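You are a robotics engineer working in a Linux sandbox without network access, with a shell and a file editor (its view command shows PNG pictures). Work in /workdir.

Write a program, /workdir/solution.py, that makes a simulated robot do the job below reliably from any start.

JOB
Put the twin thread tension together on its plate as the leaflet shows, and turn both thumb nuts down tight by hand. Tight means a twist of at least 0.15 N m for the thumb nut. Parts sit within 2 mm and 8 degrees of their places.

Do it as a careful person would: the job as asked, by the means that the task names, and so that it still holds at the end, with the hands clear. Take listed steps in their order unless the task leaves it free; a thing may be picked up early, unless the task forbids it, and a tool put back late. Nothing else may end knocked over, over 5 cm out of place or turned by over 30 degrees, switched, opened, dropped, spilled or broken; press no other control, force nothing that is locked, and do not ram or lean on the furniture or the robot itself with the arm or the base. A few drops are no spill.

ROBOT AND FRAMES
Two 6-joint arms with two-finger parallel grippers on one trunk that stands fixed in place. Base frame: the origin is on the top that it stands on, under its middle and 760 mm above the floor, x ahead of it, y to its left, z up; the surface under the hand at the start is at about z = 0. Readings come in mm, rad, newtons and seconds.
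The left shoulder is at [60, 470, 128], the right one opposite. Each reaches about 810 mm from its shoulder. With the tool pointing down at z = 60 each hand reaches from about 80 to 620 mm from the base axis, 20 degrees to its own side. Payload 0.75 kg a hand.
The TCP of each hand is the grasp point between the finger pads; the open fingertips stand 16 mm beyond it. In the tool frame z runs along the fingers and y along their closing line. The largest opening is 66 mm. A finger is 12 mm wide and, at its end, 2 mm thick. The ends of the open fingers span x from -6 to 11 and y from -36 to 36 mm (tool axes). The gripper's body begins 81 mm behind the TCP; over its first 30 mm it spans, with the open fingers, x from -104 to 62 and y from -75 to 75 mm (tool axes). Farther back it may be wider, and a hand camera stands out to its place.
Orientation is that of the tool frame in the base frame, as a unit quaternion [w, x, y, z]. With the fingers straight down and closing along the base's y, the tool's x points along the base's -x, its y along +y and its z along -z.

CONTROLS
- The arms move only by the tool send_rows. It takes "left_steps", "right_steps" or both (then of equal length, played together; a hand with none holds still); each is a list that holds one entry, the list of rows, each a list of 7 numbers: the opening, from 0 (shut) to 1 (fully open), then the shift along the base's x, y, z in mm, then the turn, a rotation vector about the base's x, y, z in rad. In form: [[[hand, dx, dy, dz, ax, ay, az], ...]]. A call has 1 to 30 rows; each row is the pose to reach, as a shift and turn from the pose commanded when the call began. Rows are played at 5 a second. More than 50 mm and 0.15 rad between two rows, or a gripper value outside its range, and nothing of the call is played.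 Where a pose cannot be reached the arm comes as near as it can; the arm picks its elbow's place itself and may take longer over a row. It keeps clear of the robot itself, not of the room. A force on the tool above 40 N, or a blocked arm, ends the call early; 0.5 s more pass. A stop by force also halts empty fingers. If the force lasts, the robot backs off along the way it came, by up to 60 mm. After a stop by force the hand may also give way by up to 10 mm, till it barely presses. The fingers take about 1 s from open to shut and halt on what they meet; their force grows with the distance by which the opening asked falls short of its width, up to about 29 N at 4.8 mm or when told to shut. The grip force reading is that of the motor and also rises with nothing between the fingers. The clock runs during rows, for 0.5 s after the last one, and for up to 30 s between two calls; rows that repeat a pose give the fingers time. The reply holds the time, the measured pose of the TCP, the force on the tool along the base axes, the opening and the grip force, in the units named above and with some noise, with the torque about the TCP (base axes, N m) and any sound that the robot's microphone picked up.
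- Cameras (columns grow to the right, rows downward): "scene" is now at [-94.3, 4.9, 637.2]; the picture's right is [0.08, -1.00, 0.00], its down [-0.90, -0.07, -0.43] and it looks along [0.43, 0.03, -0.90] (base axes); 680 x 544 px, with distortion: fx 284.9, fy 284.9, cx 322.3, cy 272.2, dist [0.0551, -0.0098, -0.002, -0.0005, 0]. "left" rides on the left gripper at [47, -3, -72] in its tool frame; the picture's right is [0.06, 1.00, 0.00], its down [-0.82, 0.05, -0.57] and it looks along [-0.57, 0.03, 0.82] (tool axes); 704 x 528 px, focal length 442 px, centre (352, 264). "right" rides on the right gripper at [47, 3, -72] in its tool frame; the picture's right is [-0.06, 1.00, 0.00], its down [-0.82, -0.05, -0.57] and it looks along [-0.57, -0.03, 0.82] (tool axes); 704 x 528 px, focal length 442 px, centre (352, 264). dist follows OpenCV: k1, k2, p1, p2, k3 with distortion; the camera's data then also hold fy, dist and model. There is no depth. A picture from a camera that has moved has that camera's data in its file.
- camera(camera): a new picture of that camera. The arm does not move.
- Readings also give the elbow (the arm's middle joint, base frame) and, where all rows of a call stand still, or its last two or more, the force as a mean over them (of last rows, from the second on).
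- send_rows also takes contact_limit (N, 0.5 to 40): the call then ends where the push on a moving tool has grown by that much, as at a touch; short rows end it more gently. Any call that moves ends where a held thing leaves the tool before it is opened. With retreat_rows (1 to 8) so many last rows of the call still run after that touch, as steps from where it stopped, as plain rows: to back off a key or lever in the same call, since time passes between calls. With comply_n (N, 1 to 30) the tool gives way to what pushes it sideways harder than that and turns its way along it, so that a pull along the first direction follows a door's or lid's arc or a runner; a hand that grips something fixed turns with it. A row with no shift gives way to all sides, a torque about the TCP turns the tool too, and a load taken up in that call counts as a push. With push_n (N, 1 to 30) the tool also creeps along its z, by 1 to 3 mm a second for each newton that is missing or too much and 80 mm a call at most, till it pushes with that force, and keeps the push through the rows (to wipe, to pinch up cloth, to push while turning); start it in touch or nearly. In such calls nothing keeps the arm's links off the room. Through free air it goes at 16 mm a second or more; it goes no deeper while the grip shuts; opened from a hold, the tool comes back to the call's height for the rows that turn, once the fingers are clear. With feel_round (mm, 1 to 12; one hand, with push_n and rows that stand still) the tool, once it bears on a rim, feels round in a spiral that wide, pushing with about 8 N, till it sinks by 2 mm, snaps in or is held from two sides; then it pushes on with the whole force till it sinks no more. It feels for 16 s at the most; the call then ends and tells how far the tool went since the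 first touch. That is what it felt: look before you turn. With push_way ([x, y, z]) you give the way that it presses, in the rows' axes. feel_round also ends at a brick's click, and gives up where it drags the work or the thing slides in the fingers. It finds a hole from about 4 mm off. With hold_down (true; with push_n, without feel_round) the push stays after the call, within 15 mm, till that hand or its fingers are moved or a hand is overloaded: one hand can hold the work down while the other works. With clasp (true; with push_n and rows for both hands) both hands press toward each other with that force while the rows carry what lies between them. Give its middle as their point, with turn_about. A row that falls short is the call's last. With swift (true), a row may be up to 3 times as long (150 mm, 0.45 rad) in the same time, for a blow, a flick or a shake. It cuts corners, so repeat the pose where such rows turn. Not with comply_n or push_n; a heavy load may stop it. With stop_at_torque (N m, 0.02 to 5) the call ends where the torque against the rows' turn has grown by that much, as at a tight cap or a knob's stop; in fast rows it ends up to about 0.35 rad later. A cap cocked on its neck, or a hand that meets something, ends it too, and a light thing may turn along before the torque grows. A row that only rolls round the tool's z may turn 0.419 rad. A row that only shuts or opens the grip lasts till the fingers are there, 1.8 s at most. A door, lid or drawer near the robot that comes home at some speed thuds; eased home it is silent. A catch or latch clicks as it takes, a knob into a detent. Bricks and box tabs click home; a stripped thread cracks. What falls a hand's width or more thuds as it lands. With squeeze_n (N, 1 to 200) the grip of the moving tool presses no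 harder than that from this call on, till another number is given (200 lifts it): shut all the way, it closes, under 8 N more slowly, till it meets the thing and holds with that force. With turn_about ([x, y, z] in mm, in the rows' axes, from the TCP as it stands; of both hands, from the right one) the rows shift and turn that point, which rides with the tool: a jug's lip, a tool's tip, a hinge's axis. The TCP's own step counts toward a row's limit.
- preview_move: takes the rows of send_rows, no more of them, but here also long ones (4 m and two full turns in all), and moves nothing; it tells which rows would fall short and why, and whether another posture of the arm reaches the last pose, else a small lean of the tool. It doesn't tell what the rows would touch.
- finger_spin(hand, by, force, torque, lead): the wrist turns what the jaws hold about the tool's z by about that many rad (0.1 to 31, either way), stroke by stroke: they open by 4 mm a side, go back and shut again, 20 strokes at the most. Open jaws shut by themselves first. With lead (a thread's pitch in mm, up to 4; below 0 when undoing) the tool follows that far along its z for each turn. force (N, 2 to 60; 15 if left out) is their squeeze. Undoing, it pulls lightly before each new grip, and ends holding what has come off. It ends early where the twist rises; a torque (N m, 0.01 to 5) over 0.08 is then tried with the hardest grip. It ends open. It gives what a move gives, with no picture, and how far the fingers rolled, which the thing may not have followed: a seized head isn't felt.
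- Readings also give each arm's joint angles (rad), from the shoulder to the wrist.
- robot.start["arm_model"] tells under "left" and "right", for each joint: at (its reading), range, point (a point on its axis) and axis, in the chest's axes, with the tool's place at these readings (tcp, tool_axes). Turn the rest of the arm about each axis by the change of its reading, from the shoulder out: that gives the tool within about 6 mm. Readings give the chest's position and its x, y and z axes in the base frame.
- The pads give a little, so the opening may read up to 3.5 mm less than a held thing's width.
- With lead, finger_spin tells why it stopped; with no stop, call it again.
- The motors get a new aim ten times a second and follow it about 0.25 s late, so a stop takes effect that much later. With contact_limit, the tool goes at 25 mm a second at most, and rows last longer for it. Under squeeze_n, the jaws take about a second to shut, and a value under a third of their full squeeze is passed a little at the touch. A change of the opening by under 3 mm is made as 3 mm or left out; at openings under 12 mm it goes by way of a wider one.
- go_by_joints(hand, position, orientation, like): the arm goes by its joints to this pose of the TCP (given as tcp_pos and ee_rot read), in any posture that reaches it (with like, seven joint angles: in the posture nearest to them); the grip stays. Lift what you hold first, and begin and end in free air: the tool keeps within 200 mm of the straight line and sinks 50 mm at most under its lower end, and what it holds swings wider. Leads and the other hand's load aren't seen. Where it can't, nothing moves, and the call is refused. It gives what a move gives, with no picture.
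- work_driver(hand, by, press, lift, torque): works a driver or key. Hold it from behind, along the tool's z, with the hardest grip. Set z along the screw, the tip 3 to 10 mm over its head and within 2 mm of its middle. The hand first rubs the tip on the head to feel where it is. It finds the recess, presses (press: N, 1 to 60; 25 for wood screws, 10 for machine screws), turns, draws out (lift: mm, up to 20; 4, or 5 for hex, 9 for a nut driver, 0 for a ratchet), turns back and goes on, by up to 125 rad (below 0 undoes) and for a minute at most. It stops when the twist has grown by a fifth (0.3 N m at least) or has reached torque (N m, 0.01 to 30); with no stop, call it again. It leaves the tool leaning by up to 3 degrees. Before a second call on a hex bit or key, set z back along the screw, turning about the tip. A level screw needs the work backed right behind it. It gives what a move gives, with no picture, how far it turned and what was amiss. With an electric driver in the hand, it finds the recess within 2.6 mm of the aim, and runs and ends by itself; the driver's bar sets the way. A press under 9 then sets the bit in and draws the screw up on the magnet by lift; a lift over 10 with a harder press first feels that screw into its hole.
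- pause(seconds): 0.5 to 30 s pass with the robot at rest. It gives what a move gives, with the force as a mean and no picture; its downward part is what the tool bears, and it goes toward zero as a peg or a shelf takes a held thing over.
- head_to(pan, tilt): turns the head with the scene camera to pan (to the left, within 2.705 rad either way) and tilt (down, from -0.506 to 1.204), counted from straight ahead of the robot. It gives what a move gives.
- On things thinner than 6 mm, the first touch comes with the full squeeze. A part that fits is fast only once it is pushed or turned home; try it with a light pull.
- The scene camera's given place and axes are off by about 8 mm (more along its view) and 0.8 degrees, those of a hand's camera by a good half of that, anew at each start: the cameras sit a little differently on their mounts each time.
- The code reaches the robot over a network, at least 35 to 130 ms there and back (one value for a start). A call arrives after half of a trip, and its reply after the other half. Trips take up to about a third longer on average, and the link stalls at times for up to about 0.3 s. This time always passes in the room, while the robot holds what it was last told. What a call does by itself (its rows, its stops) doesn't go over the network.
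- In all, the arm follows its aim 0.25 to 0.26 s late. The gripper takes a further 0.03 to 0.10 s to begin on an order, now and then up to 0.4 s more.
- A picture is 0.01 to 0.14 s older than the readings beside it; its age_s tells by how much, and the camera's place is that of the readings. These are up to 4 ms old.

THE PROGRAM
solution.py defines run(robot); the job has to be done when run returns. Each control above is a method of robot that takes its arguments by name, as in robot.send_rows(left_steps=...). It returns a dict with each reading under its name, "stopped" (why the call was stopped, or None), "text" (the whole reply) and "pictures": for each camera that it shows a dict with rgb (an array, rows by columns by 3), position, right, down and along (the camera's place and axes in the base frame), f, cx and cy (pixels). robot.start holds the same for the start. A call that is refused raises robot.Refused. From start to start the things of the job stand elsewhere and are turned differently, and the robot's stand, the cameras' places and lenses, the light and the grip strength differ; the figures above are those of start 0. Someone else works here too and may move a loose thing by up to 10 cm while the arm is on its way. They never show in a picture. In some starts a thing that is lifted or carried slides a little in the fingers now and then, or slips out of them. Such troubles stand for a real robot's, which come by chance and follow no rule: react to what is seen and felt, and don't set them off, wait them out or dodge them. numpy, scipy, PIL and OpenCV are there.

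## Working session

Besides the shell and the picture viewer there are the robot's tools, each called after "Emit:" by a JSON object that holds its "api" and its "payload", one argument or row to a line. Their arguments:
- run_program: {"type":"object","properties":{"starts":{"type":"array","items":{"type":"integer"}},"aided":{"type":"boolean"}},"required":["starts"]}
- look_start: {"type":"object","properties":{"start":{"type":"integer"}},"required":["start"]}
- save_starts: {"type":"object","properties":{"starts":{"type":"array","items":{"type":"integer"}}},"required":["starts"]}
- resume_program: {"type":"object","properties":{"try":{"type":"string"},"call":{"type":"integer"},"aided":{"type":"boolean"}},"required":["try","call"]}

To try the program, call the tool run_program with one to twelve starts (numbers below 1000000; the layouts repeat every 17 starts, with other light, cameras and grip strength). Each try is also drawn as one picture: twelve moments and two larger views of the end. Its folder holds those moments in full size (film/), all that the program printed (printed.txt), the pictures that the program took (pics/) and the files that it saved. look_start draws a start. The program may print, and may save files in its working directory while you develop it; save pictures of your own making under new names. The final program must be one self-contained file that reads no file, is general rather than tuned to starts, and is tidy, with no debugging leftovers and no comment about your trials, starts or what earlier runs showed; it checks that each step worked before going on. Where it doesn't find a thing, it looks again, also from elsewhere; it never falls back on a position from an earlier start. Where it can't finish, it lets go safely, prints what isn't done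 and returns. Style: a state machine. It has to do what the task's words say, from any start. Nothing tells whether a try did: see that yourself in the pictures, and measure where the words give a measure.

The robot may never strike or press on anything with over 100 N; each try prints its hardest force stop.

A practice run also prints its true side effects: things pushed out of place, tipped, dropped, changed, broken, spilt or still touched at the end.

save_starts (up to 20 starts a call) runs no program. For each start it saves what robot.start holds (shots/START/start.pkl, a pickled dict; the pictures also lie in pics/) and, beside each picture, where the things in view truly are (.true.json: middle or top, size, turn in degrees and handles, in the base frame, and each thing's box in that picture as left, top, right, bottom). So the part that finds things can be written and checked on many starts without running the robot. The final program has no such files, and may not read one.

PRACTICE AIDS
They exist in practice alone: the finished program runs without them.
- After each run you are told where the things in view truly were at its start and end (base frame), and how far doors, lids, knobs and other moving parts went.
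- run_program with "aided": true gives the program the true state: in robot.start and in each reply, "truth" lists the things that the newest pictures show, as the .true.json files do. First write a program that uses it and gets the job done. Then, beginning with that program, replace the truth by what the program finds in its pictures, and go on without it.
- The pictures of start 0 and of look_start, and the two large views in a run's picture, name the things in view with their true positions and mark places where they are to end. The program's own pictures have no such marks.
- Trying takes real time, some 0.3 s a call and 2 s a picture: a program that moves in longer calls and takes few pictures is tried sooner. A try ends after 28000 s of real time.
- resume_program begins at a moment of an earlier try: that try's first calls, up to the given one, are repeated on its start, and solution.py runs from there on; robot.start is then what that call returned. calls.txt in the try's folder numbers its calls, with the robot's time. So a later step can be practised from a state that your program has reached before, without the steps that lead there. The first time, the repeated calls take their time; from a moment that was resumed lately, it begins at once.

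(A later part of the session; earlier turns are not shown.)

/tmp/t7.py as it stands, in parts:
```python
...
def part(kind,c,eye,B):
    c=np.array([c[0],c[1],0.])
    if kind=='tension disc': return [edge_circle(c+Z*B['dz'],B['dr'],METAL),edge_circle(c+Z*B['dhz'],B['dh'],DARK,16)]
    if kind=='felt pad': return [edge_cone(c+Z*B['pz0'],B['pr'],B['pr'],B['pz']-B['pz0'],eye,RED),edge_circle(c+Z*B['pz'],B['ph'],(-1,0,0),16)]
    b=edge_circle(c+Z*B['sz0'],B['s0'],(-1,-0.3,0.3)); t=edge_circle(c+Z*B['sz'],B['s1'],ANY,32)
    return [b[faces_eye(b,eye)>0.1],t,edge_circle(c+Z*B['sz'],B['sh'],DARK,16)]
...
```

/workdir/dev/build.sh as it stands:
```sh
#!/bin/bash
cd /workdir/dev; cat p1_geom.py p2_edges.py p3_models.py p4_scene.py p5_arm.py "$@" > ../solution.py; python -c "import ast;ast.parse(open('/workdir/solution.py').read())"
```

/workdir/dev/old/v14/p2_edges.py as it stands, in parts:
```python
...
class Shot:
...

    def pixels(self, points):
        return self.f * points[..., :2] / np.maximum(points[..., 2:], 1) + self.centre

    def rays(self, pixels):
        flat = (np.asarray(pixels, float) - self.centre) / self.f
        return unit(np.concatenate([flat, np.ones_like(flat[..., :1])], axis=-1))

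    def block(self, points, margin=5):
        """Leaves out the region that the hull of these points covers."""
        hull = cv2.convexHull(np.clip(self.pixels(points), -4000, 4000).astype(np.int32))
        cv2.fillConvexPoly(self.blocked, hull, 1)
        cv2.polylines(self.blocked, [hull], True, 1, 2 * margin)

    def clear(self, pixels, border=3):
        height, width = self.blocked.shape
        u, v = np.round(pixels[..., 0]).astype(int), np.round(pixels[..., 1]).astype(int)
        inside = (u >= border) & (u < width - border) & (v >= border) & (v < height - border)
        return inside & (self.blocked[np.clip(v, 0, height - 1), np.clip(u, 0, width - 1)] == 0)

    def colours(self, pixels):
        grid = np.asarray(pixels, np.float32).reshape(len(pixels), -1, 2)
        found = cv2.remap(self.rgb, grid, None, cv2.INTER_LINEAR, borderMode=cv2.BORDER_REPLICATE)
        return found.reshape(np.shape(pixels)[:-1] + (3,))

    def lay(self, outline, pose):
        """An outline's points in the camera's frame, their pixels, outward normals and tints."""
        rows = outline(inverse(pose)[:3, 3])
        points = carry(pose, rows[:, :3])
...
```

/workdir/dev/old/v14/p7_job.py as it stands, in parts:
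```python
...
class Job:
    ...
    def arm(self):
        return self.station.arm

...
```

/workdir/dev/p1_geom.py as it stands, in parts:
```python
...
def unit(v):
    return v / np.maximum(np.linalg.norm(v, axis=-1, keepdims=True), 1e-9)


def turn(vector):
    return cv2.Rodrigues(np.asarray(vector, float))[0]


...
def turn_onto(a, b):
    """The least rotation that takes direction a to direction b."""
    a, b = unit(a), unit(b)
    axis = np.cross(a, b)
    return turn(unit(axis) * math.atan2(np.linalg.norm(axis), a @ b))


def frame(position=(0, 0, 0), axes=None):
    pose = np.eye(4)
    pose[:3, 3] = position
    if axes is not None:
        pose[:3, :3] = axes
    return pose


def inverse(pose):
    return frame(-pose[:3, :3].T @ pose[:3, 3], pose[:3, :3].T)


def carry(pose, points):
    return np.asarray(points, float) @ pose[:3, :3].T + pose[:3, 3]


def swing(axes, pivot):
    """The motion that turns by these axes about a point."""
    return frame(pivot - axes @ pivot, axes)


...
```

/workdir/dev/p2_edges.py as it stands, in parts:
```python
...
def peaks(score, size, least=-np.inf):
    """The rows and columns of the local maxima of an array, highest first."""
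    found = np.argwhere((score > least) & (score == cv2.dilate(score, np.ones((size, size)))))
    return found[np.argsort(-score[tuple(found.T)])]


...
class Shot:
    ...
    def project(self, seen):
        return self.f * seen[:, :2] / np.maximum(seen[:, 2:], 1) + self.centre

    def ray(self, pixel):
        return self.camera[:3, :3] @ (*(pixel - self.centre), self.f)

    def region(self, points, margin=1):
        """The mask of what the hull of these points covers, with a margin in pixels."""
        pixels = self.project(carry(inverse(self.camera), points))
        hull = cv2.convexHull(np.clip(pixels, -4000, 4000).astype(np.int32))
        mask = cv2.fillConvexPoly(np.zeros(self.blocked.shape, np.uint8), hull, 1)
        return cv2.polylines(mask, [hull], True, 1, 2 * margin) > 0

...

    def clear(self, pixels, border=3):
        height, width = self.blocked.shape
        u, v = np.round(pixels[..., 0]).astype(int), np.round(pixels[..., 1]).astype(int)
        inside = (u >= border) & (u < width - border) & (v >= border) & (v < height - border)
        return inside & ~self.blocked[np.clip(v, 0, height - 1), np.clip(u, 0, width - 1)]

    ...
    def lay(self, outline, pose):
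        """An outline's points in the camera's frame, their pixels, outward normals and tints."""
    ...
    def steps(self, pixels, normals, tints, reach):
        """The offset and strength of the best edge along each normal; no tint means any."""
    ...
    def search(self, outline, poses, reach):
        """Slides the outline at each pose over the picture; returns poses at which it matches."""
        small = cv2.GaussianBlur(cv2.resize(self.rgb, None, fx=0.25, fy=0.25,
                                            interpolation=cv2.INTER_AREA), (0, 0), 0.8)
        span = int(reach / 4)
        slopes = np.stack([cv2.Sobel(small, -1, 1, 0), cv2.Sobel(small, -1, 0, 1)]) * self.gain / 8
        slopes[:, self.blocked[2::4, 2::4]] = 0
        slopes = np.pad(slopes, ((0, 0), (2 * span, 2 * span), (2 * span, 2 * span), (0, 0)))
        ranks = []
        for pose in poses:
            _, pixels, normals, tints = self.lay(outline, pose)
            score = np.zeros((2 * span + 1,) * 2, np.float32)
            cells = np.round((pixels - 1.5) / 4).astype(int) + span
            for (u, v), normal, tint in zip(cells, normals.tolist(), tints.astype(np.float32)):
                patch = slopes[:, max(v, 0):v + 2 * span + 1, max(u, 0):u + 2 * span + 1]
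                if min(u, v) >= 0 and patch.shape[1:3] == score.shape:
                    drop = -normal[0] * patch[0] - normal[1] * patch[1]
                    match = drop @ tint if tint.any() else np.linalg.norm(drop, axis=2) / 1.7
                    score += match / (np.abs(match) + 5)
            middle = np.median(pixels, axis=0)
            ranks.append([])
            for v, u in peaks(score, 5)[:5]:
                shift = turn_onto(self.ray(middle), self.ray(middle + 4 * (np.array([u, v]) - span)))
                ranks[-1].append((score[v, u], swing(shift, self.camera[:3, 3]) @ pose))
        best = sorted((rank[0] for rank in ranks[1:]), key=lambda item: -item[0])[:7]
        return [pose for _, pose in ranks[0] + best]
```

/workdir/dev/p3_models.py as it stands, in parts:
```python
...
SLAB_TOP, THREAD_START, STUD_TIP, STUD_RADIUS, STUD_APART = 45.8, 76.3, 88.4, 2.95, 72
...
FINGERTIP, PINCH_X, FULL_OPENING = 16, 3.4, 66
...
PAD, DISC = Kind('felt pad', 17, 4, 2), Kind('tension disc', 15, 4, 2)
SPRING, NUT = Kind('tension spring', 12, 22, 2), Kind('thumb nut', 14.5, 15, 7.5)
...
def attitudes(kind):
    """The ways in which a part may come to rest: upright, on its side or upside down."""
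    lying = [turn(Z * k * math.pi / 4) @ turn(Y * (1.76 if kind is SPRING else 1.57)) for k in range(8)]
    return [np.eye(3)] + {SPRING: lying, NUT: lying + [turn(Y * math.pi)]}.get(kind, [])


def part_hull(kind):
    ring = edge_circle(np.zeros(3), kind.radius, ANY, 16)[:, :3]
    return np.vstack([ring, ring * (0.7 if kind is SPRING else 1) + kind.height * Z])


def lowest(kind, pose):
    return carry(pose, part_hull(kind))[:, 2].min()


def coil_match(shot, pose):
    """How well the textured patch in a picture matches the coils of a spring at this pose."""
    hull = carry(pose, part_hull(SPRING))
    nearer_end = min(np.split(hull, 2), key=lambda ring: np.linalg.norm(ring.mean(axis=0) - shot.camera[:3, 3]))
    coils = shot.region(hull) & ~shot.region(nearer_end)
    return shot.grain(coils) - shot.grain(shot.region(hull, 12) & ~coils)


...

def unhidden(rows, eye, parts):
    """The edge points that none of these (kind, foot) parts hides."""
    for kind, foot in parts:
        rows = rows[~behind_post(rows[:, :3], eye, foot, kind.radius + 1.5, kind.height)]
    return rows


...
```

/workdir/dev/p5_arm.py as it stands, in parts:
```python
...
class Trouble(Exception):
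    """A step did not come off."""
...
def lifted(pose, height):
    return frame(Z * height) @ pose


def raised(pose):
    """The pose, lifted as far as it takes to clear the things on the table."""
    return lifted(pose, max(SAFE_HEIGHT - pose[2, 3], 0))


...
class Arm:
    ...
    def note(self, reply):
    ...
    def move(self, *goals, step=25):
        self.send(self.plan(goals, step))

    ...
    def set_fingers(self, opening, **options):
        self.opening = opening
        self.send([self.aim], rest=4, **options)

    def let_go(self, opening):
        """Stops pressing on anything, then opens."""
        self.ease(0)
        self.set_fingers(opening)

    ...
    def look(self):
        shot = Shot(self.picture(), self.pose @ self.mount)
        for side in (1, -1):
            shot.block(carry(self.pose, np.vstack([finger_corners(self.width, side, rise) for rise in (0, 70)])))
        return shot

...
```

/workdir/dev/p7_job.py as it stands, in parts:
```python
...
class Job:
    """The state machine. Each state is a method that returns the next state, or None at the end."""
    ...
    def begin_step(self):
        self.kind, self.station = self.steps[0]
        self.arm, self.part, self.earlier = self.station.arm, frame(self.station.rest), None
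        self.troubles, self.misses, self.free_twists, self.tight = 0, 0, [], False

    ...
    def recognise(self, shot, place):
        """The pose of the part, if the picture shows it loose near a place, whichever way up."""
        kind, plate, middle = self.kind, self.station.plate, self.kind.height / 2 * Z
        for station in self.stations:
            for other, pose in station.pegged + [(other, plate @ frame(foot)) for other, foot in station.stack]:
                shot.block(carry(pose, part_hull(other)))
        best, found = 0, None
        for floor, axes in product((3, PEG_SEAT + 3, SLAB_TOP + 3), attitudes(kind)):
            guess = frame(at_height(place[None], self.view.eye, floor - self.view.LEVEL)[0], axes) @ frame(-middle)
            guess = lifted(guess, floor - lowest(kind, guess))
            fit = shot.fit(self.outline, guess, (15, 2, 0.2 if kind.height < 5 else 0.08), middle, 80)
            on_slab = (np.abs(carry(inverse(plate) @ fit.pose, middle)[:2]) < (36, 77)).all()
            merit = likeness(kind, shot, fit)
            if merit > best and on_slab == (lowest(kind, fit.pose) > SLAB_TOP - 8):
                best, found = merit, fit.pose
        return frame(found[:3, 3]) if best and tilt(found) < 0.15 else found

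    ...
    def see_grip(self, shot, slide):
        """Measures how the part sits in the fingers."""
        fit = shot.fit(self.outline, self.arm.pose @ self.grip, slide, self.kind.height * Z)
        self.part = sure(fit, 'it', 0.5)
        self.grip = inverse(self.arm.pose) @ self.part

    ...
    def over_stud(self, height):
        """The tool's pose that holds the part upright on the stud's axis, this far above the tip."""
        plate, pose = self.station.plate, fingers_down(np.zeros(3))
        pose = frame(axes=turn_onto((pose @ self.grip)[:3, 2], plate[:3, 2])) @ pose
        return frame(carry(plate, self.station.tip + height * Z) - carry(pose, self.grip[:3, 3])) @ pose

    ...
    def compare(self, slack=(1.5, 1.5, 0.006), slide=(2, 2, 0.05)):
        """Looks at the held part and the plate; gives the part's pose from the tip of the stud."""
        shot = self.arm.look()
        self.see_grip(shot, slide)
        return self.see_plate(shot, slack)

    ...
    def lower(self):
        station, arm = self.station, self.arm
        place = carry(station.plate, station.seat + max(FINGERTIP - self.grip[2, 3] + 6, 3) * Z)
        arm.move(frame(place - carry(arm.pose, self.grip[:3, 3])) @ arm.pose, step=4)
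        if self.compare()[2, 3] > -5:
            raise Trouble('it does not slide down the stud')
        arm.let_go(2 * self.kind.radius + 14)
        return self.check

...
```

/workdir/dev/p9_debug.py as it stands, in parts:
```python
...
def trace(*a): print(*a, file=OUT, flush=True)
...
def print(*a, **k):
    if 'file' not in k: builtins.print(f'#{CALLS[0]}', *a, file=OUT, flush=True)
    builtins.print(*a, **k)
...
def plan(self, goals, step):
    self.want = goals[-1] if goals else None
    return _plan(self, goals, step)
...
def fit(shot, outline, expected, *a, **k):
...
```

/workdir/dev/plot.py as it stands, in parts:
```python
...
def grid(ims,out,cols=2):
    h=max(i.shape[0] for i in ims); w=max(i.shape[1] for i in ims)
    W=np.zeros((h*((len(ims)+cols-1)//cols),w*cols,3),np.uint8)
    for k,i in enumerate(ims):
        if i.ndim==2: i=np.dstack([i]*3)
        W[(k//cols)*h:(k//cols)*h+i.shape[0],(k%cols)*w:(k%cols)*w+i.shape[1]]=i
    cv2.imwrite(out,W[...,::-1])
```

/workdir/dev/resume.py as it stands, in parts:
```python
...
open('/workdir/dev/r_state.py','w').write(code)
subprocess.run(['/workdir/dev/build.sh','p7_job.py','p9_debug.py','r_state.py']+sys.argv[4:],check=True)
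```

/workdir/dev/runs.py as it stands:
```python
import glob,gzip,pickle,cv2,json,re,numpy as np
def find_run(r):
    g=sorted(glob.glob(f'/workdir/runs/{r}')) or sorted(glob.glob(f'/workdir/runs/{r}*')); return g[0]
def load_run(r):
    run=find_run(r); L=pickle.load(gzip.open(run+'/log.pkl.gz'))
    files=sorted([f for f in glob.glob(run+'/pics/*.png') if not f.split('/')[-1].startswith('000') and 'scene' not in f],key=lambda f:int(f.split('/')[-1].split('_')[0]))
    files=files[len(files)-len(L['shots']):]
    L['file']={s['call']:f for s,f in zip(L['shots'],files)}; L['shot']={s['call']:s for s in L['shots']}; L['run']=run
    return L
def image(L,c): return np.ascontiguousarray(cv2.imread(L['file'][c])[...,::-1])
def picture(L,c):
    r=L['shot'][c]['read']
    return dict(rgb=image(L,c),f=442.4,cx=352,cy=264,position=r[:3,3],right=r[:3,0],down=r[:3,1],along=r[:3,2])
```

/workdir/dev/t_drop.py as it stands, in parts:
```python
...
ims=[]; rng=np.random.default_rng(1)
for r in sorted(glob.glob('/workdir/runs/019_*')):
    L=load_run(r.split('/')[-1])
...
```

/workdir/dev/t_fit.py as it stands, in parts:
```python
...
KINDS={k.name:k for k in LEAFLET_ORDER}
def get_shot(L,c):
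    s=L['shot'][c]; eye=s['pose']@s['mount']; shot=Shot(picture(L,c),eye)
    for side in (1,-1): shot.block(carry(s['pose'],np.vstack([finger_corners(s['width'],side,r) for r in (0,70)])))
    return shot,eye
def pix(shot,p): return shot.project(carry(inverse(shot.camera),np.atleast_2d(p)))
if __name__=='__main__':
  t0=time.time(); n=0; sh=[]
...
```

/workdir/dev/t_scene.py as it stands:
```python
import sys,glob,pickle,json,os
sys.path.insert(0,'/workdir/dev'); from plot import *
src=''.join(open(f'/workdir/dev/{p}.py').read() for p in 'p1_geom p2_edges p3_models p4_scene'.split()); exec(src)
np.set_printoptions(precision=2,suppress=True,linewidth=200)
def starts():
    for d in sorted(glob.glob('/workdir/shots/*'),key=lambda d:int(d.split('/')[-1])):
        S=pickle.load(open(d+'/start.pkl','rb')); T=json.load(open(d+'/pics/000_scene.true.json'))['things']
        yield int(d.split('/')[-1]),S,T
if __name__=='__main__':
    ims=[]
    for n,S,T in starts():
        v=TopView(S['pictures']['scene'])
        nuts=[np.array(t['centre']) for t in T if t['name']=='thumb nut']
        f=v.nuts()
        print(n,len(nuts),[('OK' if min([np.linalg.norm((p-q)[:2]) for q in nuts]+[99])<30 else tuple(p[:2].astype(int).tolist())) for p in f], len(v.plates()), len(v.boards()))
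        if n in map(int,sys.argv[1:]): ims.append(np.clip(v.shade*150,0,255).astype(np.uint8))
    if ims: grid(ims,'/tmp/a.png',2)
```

View /tmp/a.png

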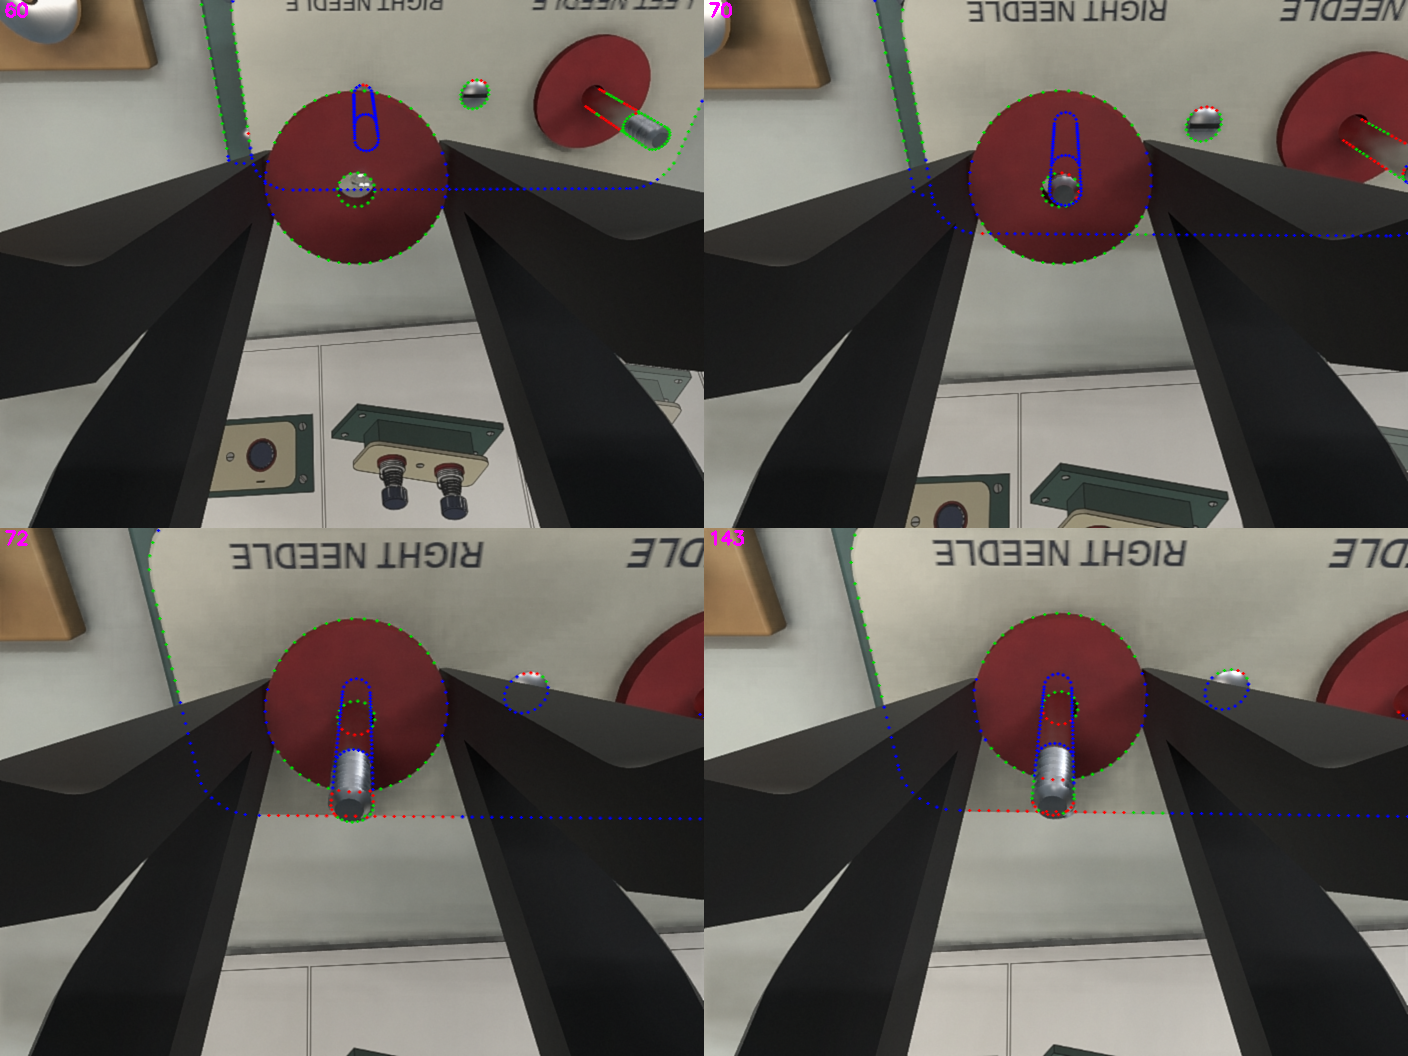

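```bash
cd /workdir/dev && python - <<'E'
s=open('p7_job.py').read()
s=s.replace('''        if self.compare()[2, 3] > -5:
            raise Trouble('it does not slide down the stud')
''','''        self.see_grip(arm.look(), (2, 2, 0.05))
        if self.part[2, 3] > carry(station.plate, station.tip)[2] - 5:
            raise Trouble('it does not slide down the stud')
''')
open('p7_job.py','w').write(s)
E
cat > margins.py <<'E'
import sys,collections; sys.path.insert(0,'/workdir/dev')
from runs import *
D=collections.defaultdict(list)
for pat in sys.argv[1:]:
  for run in sorted(glob.glob('/workdir/runs/'+pat)):
    L=pickle.load(gzip.open(run+'/log.pkl.gz')); best={}
    for f in L['fits']:
        w=f['tag'].split(); key=(w[-1],f['name'].split()[0],w[2] if f['name']=='outline' else '')
        if f['name'].startswith('part_outline'): continue
        k=(key,f['call'])
        if w[-1] in('search',) and k in best and best[k][0]*best[k][1]>f['share']*f['count']: continue
        if w[-1]=='read_board' and k in best: continue
        best[k]=(f['share'],f['count'],run.split('/')[-1][4:]+'#'+str(f['call']))
    for (key,c),v in best.items(): D[key].append(v)
for k in sorted(D):
    v=sorted(D[k]); print(*k,len(v),'med %.2f'%v[len(v)//2][0],' '.join('%.2f/%d %s'%x for x in v[:3]))
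E
python margins.py '020_*'
```

```text
bring outline disc 48 med 0.98 0.90/47 start26#167 0.90/49 start26#231 0.93/49 start38#99
bring outline nut 24 med 0.88 0.75/36 start25#479 0.82/47 start38#294 0.84/52 start37#316
bring outline pad 28 med 1.00 0.94/45 start34#63 0.96/41 start25#54 0.96/44 start25#22
bring outline spring 24 med 0.93 0.79/63 start25#275 0.84/73 start34#227 0.87/72 start37#234
bring plate_outline  124 med 0.84 0.66/137 start36#169 0.66/146 start39#231 0.68/60 start26#328
check outline disc 48 med 0.81 0.72/48 start27#109 0.73/43 start38#173 0.73/46 start23#128
check outline nut 24 med 0.84 0.72/55 start26#652 0.73/61 start33#428 0.77/63 start26#485
check outline pad 24 med 0.89 0.86/50 start37#41 0.86/52 start32#76 0.88/52 start26#148
check outline spring 24 med 0.83 0.74/60 start36#299 0.75/61 start34#282 0.75/60 start27#236
check plate_outline  120 med 0.91 0.84/222 start25#87 0.84/264 start36#220 0.85/228 start27#41
find_plate <lambda>  24 med 1.00 0.98/222 start37#45 0.98/225 start38#46 0.99/227 start35#40
find_plate plate_outline  24 med 0.97 0.86/317 start36#50 0.87/278 start27#47 0.92/339 start34#47
lower outline disc 48 med 0.90 0.84/43 start26#207 0.85/42 start26#274 0.85/47 start38#168
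lower outline pad 28 med 0.84 0.76/34 start25#66 0.78/35 start32#34 0.78/37 start39#75
lower outline spring 24 med 0.97 0.90/72 start25#285 0.93/81 start38#234 0.93/82 start34#243
lower plate_outline  100 med 0.79 0.44/21 start26#86 0.44/21 start26#72 0.47/20 start26#100
read_board board_outline  97 med 1.00 0.97/137 start35#76 0.97/139 start35#212 0.97/139 start35#11
run_down outline nut 313 med 0.85 0.76/65 start25#562 0.77/62 start27#432 0.77/63 start26#602
run_down plate_outline  313 med 0.93 0.76/76 start36#345 0.79/80 start36#391 0.82/48 start25#525
search outline nut 26 med 1.00 0.97/77 start27#277 0.97/86 start23#439 0.98/79 start39#283
search outline pad 1 med 1.00 1.00/59 start26#119
take outline disc 144 med 0.95 0.79/51 start23#203 0.83/52 start39#119 0.83/38 start25#134
take outline nut 74 med 0.89 0.00/0 start33#290 0.10/3 start26#494 0.74/55 start34#427
take outline pad 75 med 1.00 0.95/52 start25#46 0.96/39 start34#20 0.96/42 start25#19
take outline spring 72 med 0.92 0.79/60 start36#274 0.84/53 start26#319 0.84/65 start39#220
thread outline disc 192 med 0.97 0.85/41 start23#121 0.85/50 start36#207 0.87/44 start37#106
thread outline nut 114 med 0.86 0.74/38 start25#484 0.77/50 start37#318 0.78/50 start34#442
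thread outline pad 117 med 1.00 0.90/43 start38#75 0.94/42 start38#35 0.94/45 start26#70
thread outline spring 108 med 0.95 0.88/66 start25#277 0.88/67 start25#281 0.89/77 start34#271
thread plate_outline  531 med 0.88 0.72/54 start26#70 0.72/53 start26#205 0.73/55 start25#277
```

```bash
cd /workdir/dev && cat > t_coil.py <<'E'
import sys; sys.path.insert(0,'/workdir/dev')
from t_fit import *
def find_coils(shot, guess, reach=80):
    hull = carry(guess, part_hull(SPRING))
    nearer_end = min(np.split(hull, 2), key=lambda ring: np.linalg.norm(ring.mean(axis=0) - shot.camera[:3, 3]))
    coils = shot.region(hull) & ~shot.region(nearer_end)
    around = shot.region(hull, 10) & ~coils
    if coils.sum()<50: return 0,guess
    ends = pix(shot, carry(guess, [(0,0,0),(0,0,22)])); way = unit(ends[1]-ends[0]); middle=ends.mean(0)
    g = cv2.GaussianBlur(shot.rgb[...,1]*shot.gain,(0,0),0.8)
    gx,gy = cv2.Sobel(g,-1,1,0)/8, cv2.Sobel(g,-1,0,1)/8
    d = way[0]*gx+way[1]*gy
    k=np.ones((7,7))
    layer = np.minimum(cv2.dilate(d,k), cv2.dilate(-d,k)); 
    c = way[1]*gx-way[0]*gy
    layer = np.clip((layer-0.5*np.minimum(cv2.dilate(c,k), cv2.dilate(-c,k)))/10,0,1).astype(np.float32)*~shot.blocked
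    kernel = (coils/coils.sum()-around/around.sum()).astype(np.float32)
    v,u=np.nonzero(kernel); kernel=kernel[v.min():v.max()+1,u.min():u.max()+1]
    win=np.pad(layer,reach)[v.min():v.max()+1+2*reach,u.min():u.max()+1+2*reach]
    score=cv2.matchTemplate(win,kernel,cv2.TM_CCORR); _,best,_,at=cv2.minMaxLoc(score)
    shift=turn_onto(shot.ray(middle),shot.ray(middle+at-reach))
    shot.layer=layer
    return best, swing(shift,shot.camera[:3,3])@guess
if __name__=='__main__':
  ims=[]
  for r in sorted(glob.glob('/workdir/runs/019_*')):
    L=load_run(r.split('/')[-1])
    for d in L.get('drops',[]):
        kind=KINDS[d['kind']]
        shot,eye=get_shot(L,d['call']); c=np.array(d['truth']['centre']); t0=time.time()
        u,v=pix(shot,c)[0].astype(int); mid=11*Z; fits=[]
        level=SLAB_TOP+2 if c[2]>40 else 2
        for k,axes in enumerate([np.eye(3)]+[turn(Z*k*math.pi/8)@turn(Y*1.76) for k in range(16)]):
            e=frame((*(c[:2]+(8,-8)),0),axes)@frame(-mid); e=lifted(e,level-lowest(SPRING,e))
            s,p=find_coils(shot,e); fits.append((s,k,p,getattr(shot,'layer',None)))
        fits.sort(key=lambda f:-f[0]); s,k,P,layer=fits[0]
        if kind is not SPRING: print('neg %.2f'%s,end=' '); continue
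        print('\n',r[-1],d['call'],d['truth'].get('yaw'),d['truth'].get('tilt'),'err',carry(P,mid)-c,[(k,round(s,2)) for s,k,*_ in fits[:6]],round(time.time()-t0,1))
        f=shot.fit(partial(part_outline,SPRING),P,(1,2,0.08),mid); print(f.share,f.score)
        for src,pose in ((image(L,d['call']),P),(image(L,d['call']),f.pose),(np.repeat((layer*255).astype(np.uint8)[...,None],3,2),P)):
            im=cv2.resize(cv2.getRectSubPix(src,(140,140),(float(u),float(v))),None,fx=2,fy=2,interpolation=cv2.INTER_CUBIC)
            for p in shot.lay(partial(part_outline,kind),pose)[1]: cv2.circle(im,tuple(np.round(((p-(u,v)+70)*2-0.5)).astype(int)),1,(0,255,0),-1)
            ims.append(im)
  grid(ims[0::3]+ims[1::3]+ims[2::3],'/tmp/a.png',len(ims)//3)
E
python t_coil.py
```

```text
neg 0.23 neg 0.13 neg 0.18 neg 0.23 neg 0.24 
 0 190 32.0 88 err [-2.16  4.63 -5.71] [(15, 0.52), (7, 0.5), (8, 0.5), (16, 0.46), (0, 0.46), (14, 0.44)] 0.4
0.6140350877192983 48.48984120932195

 0 217 -45.0 104 err [10.1 -2.8 -4.5] [(3, 0.54), (2, 0.49), (4, 0.48), (11, 0.48), (10, 0.45), (12, 0.45)] 0.4
0.8214285714285714 68.66706011184797
neg 0.60 neg 0.08 neg 0.19 neg 0.29 neg 0.34 
 1 161 -61.0 0 err [ 2.96  2.13 -1.57] [(0, 0.41), (15, 0.37), (8, 0.33), (7, 0.33), (16, 0.31), (9, 0.3)] 0.4
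0.9518072289156626 68.19269091985242
neg 0.23 neg 0.28 neg 0.21 neg 0.26 neg 0.12 neg 0.09 neg 0.23 neg 0.22 neg 0.30 neg 0.23 
 5 193 -27.0 104 err [-7.86  4.67 -0.73] [(4, 0.67), (12, 0.61), (11, 0.6), (3, 0.59), (5, 0.57), (13, 0.56)] 0.3
0.7454545454545455 58.673247326949294
neg 0.29 neg 0.22 neg 0.28 neg 0.21 
 6 193 81.0 104 err [-16.26   5.57  -1.03] [(9, 0.73), (8, 0.64), (16, 0.6), (1, 0.58), (2, 0.54), (10, 0.52)] 0.3
0.9469026548672567 80.75931071554193
neg 0.61 neg 0.15 neg 0.24 neg 0.27 neg 0.19 
```

View /tmp/a.png

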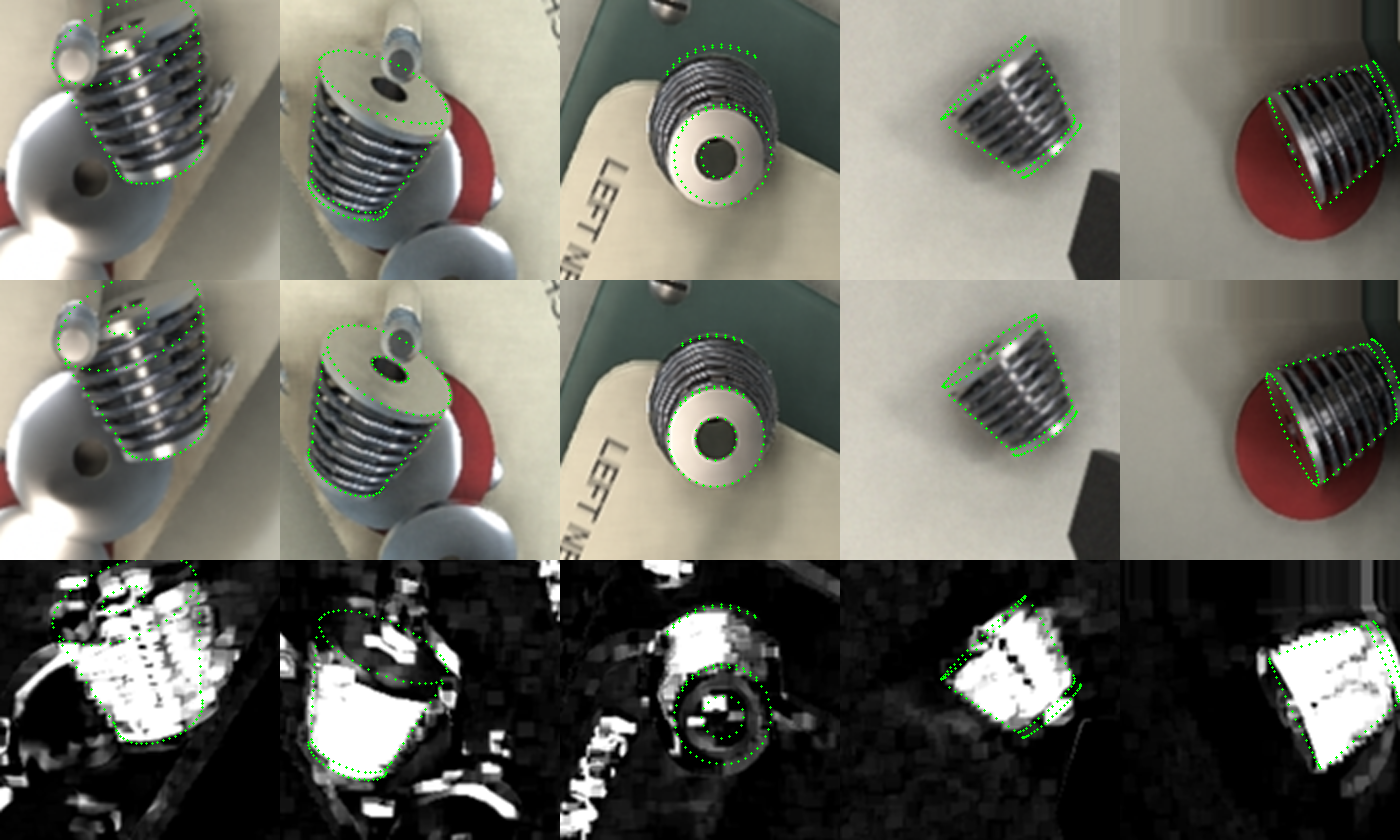

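```bash
cd /workdir/dev && python - <<'E'
s=open('p2_edges.py').read()
a=s.index('    def ray(self, pixel):'); b=s.index('    def clear(self')
s=s[:a]+'''    def pixels(self, points):
        return self.project(carry(inverse(self.camera), points))

    def slid(self, pose, pixel, by):
        """The pose, swung about the eye so that what shows at a pixel moves by so many pixels."""
        rays = [self.camera[:3, :3] @ (*(at - self.centre), self.f) for at in (pixel, pixel + by)]
        return swing(turn_onto(*rays), self.camera[:3, 3]) @ pose

    def region(self, points, margin=1):
        """The mask of what the hull of these points covers, with a margin in pixels."""
        hull = cv2.convexHull(np.clip(self.pixels(points), -4000, 4000).astype(np.int32))
        mask = cv2.fillConvexPoly(np.zeros(self.blocked.shape, np.uint8), hull, 1)
        return cv2.polylines(mask, [hull], True, 1, 2 * margin) > 0

    def block(self, points):
        """Leaves what the hull of these points covers out of all fits."""
        self.blocked |= self.region(points, 5)

    def stripes(self, way):
        """How clearly each pixel lies among fine stripes that run across a direction, 0 to 1."""
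        grey = cv2.GaussianBlur(self.rgb[..., 1] * self.gain / 80, (0, 0), 0.8)
        right, down = cv2.Sobel(grey, -1, 1, 0), cv2.Sobel(grey, -1, 0, 1)
        along, across = (np.minimum(*(cv2.dilate(sign * slope, np.ones((7, 7))) for sign in (1, -1)))
                         for slope in (way[0] * right + way[1] * down, way[1] * right - way[0] * down))
        return (np.clip(along - across / 2, 0, 1) * ~self.blocked).astype(np.float32)

'''+s[b:]
a=s.index('            middle = np.median(pixels, axis=0)'); b=s.index('        best = sorted((rank[0]')
s=s[:a]+'''            middle = np.median(pixels, axis=0)
            ranks.append([(score[v, u], self.slid(pose, middle, 4 * (np.array([u, v]) - span)))
                          for v, u in peaks(score, 5)[:5]])
'''+s[b:]
open('p2_edges.py','w').write(s)

s=open('p3_models.py').read()
a=s.index('def coil_match'); b=s.index('def unhidden')
s=s[:a]+'''def find_coils(shot, pose, reach):
    """Slides a spring over the picture to where its coils show; gives the match and the pose."""
    hull = carry(pose, part_hull(SPRING))
    ends = np.split(hull, 2)
    nearer_end = min(ends, key=lambda ring: np.linalg.norm(ring.mean(axis=0) - shot.camera[:3, 3]))
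    coils = shot.region(hull) & ~shot.region(nearer_end)
    around = shot.region(hull, 10) & ~coils
    if coils.sum() < 100:
        return 0, pose
    foot, top = shot.pixels(np.mean(ends, axis=1))
    u, v, width, height = cv2.boundingRect((coils | around).astype(np.uint8))
    kernel = (coils / coils.sum() - around / around.sum())[v:v + height, u:u + width]
    window = np.pad(shot.stripes(unit(top - foot)), reach)[v:v + height + 2 * reach, u:u + width + 2 * reach]
    _, match, _, at = cv2.minMaxLoc(cv2.matchTemplate(window, kernel.astype(np.float32), cv2.TM_CCORR))
    return match, shot.slid(pose, foot, np.subtract(at, reach))


def find_part(shot, kind, guess, reach=80):
    """The merit and the pose of the best match for a part near a guess; no match has merit 0."""
    outline, middle = partial(part_outline, kind), kind.height / 2 * Z
    if kind is not SPRING:
        fit = shot.fit(outline, guess, (15, 2, 0.08 if kind is NUT else 0.2), middle, reach)
        return fit.score * fit.share * (fit.share > 0.75 and fit.score > 35), fit.pose
    match, guess = find_coils(shot, guess, reach)
    if match < 0.35:
        return 0, guess
    fit = shot.fit(outline, guess, (1, 2, 0.08), middle)
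    return fit.score * fit.share * match ** 2 * (fit.share > 0.55), fit.pose


'''+s[b:]
s=s.replace("turn(Z * k * math.pi / 4) @ turn(Y * (1.76 if kind is SPRING else 1.57)) for k in range(8)","turn(Z * k * math.pi / 7) @ turn(Y * (1.8 if kind is SPRING else 1.57)) for k in range(14)")
open('p3_models.py','w').write(s)

s=open('p7_job.py').read()
a=s.index("            guess = lifted(guess, floor - lowest(kind, guess))"); b=s.index("        return frame(found[:3, 3])")
s=s[:a]+'''            merit, pose = find_part(shot, kind, lifted(guess, floor - lowest(kind, guess)))
            on_slab = (np.abs(carry(inverse(plate) @ pose, middle)[:2]) < (36, 77)).all()
            if merit > best and on_slab == (lowest(kind, pose) > SLAB_TOP - 8):
                best, found = merit, pose
'''+s[b:]
open('p7_job.py','w').write(s)

s=open('t_drop.py').read()
a=s.index("                f=shot.fit("); b=s.index("        im=cv2.resize")
s=s[:a]+'''                fits.append((*find_part(shot,kind,e),k,level))
        fits.sort(key=lambda f:-f[0]); P=fits[0][1]
        print(r[-1],d['call'],kind.name,c,'err',carry(P,mid)-c,[(k,int(l),round(float(m),1),round(math.degrees(math.acos(g[2,2])))) for m,g,k,l in fits[:3]],round(time.time()-t0,1))
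'''+s[b:].replace('f.pose','P')
open('t_drop.py','w').write(s)
E
python t_drop.py spring nut | cut -c1-170
cat > x3.py <<'E'

import random
RNG = random.Random()
DROPPED = {}
DROP_KINDS = {PAD: 0.5, DISC: 0.3, SPRING: 1, NUT: 0.8}
_init3 = Job.__init__
def init3(self, robot):
    _init3(self, robot); RNG.seed(int(abs(robot.start['right_tcp_pos'][1] * 977 + robot.start['left_tcp_pos'][0] * 313)))
Job.__init__ = init3
_bring = Job.bring
def bring(self):
    arm, key = self.arm, len(self.steps)
    if key in DROPPED or DROPPED.setdefault(key, RNG.random()) > DROP_KINDS[self.kind]: return _bring(self)
    mode = RNG.choice([0, 1, 1, 1, 1, 2]); over = self.over_stud(28)
    if mode:
        aims = arm.plan([raised(arm.pose), raised(over), over], 25)[:30]
        k = RNG.randrange(1, len(aims) - 1) if mode == 1 else len(aims) - 1
        rows = arm.rows(aims[:k + 1] + [aims[min(k + 1, len(aims) - 1)]] * 4); arm.opening = arm.width + 6
        for r in rows[arm.name + '_steps'][0][k:]: r[0] = arm.opening / FULL_OPENING
        arm.note(self.robot.send_rows(**rows)); arm.aim = arm.angles
    else: arm.set_fingers(arm.width + 5)
    arm.set_fingers(0)
    raise Trouble(f'DROP mode {mode} at {np.round(arm.pose[:3, 3])}')
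Job.bring = bring
_survey3 = Job.survey
SEEN = [None]
def survey3(self):
    out = _survey3(self); T = [t for t in self.robot.truth or [] if t['name'] == self.kind.name]
    if self.troubles and SEEN[0]:
        trace('TRUTH', [(t['centre'], t['yaw'], t['tilt']) for t in T if min(np.linalg.norm(np.subtract(t['centre'], b['centre'])) for b in SEEN[0]) > 2])
    else: SEEN[0] = T
    return out
Job.survey = survey3
def start_nut(self):
    self.arm.let_go(44); self.arm.move(raised(self.arm.pose), step=12); self.station.stack.append((NUT, self.station.tip - 3 * Z)); self.steps.pop(0)
    if self.steps: self.begin_step()
    return self.park
Job.start_nut = start_nut
_park3 = Job.park
def park3(self):
    out = _park3(self)
    if out is None and self.steps:
        print('FAILED', self.station.name, self.kind.name); self.steps.pop(0)
        if self.steps: self.begin_step(); return self.survey
    return out
Job.park = park3
Job.MISSES = 2
E
./build.sh p7_job.py p9_debug.py x3.py
```

```text
0 190 tension spring [245.  61.  59.] err [ 2.74  3.87 -3.94] [(8, 48, 8.8, 104), (6, 25, 8.5, 99), (7, 25, 7.9, 102)] 7.5
0 217 tension spring [244.   7.  64.] err [ 19.08   6.42 -45.9 ] [(2, 3, 13.2, 101), (3, 48, 12.3, 118), (3, 3, 11.1, 102)] 8.1
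0 242 thumb nut [226.  20.  60.] err [-29.58 -16.17 -41.52] [(8, 3, 44.9, 88), (1, 3, 37.6, 93), (0, 3, 0.0, 13)] 10.5
0 266 thumb nut [ 145. -287.    8.] err [ 6.54 -4.16  0.33] [(0, 3, 63.2, 1), (15, 3, 49.3, 177), (1, 3, 0.0, 92)] 10.1
1 161 tension spring [217.  53.  57.] err [ 2.7   0.85 -1.86] [(0, 48, 11.0, 2), (7, 3, 7.3, 107), (6, 3, 6.9, 99)] 4.3
1 204 thumb nut [98. 14.  8.] err [ 3.19  1.49 -2.31] [(15, 3, 76.3, 171), (0, 3, 72.7, 8), (1, 3, 0.0, 93)] 10.8
3 159 thumb nut [300.  89.   8.] err [ 0.42  1.1  -0.8 ] [(0, 3, 56.8, 1), (15, 3, 40.5, 176), (1, 3, 0.0, 96)] 10.3
5 193 tension spring [ 120. -176.   10.] err [-9.36  3.2   0.58] [(4, 3, 16.6, 100), (3, 3, 15.6, 103), (9, 3, 9.7, 99)] 6.5
6 193 tension spring [281.  53.  14.] err [-15.97   4.78  -0.83] [(8, 3, 40.3, 103), (7, 3, 29.0, 103), (1, 25, 16.1, 92)] 5.9
6 216 thumb nut [266. 117.  16.] err [-11.97  -1.07  -2.84] [(0, 3, 45.5, 1), (1, 3, 0.0, 86), (2, 3, 0.0, 104)] 9.7
6 243 thumb nut [230.  -6.  93.] err [ 26.84  48.35 -50.95] [(8, 25, 41.3, 102), (15, 25, 39.8, 178), (0, 25, 35.9, 2)] 9.7
7 197 thumb nut [140. 164.   8.] err [-1.37  2.78 -0.2 ] [(0, 3, 66.0, 1), (15, 3, 47.8, 176), (1, 3, 0.0, 78)] 9.9
```

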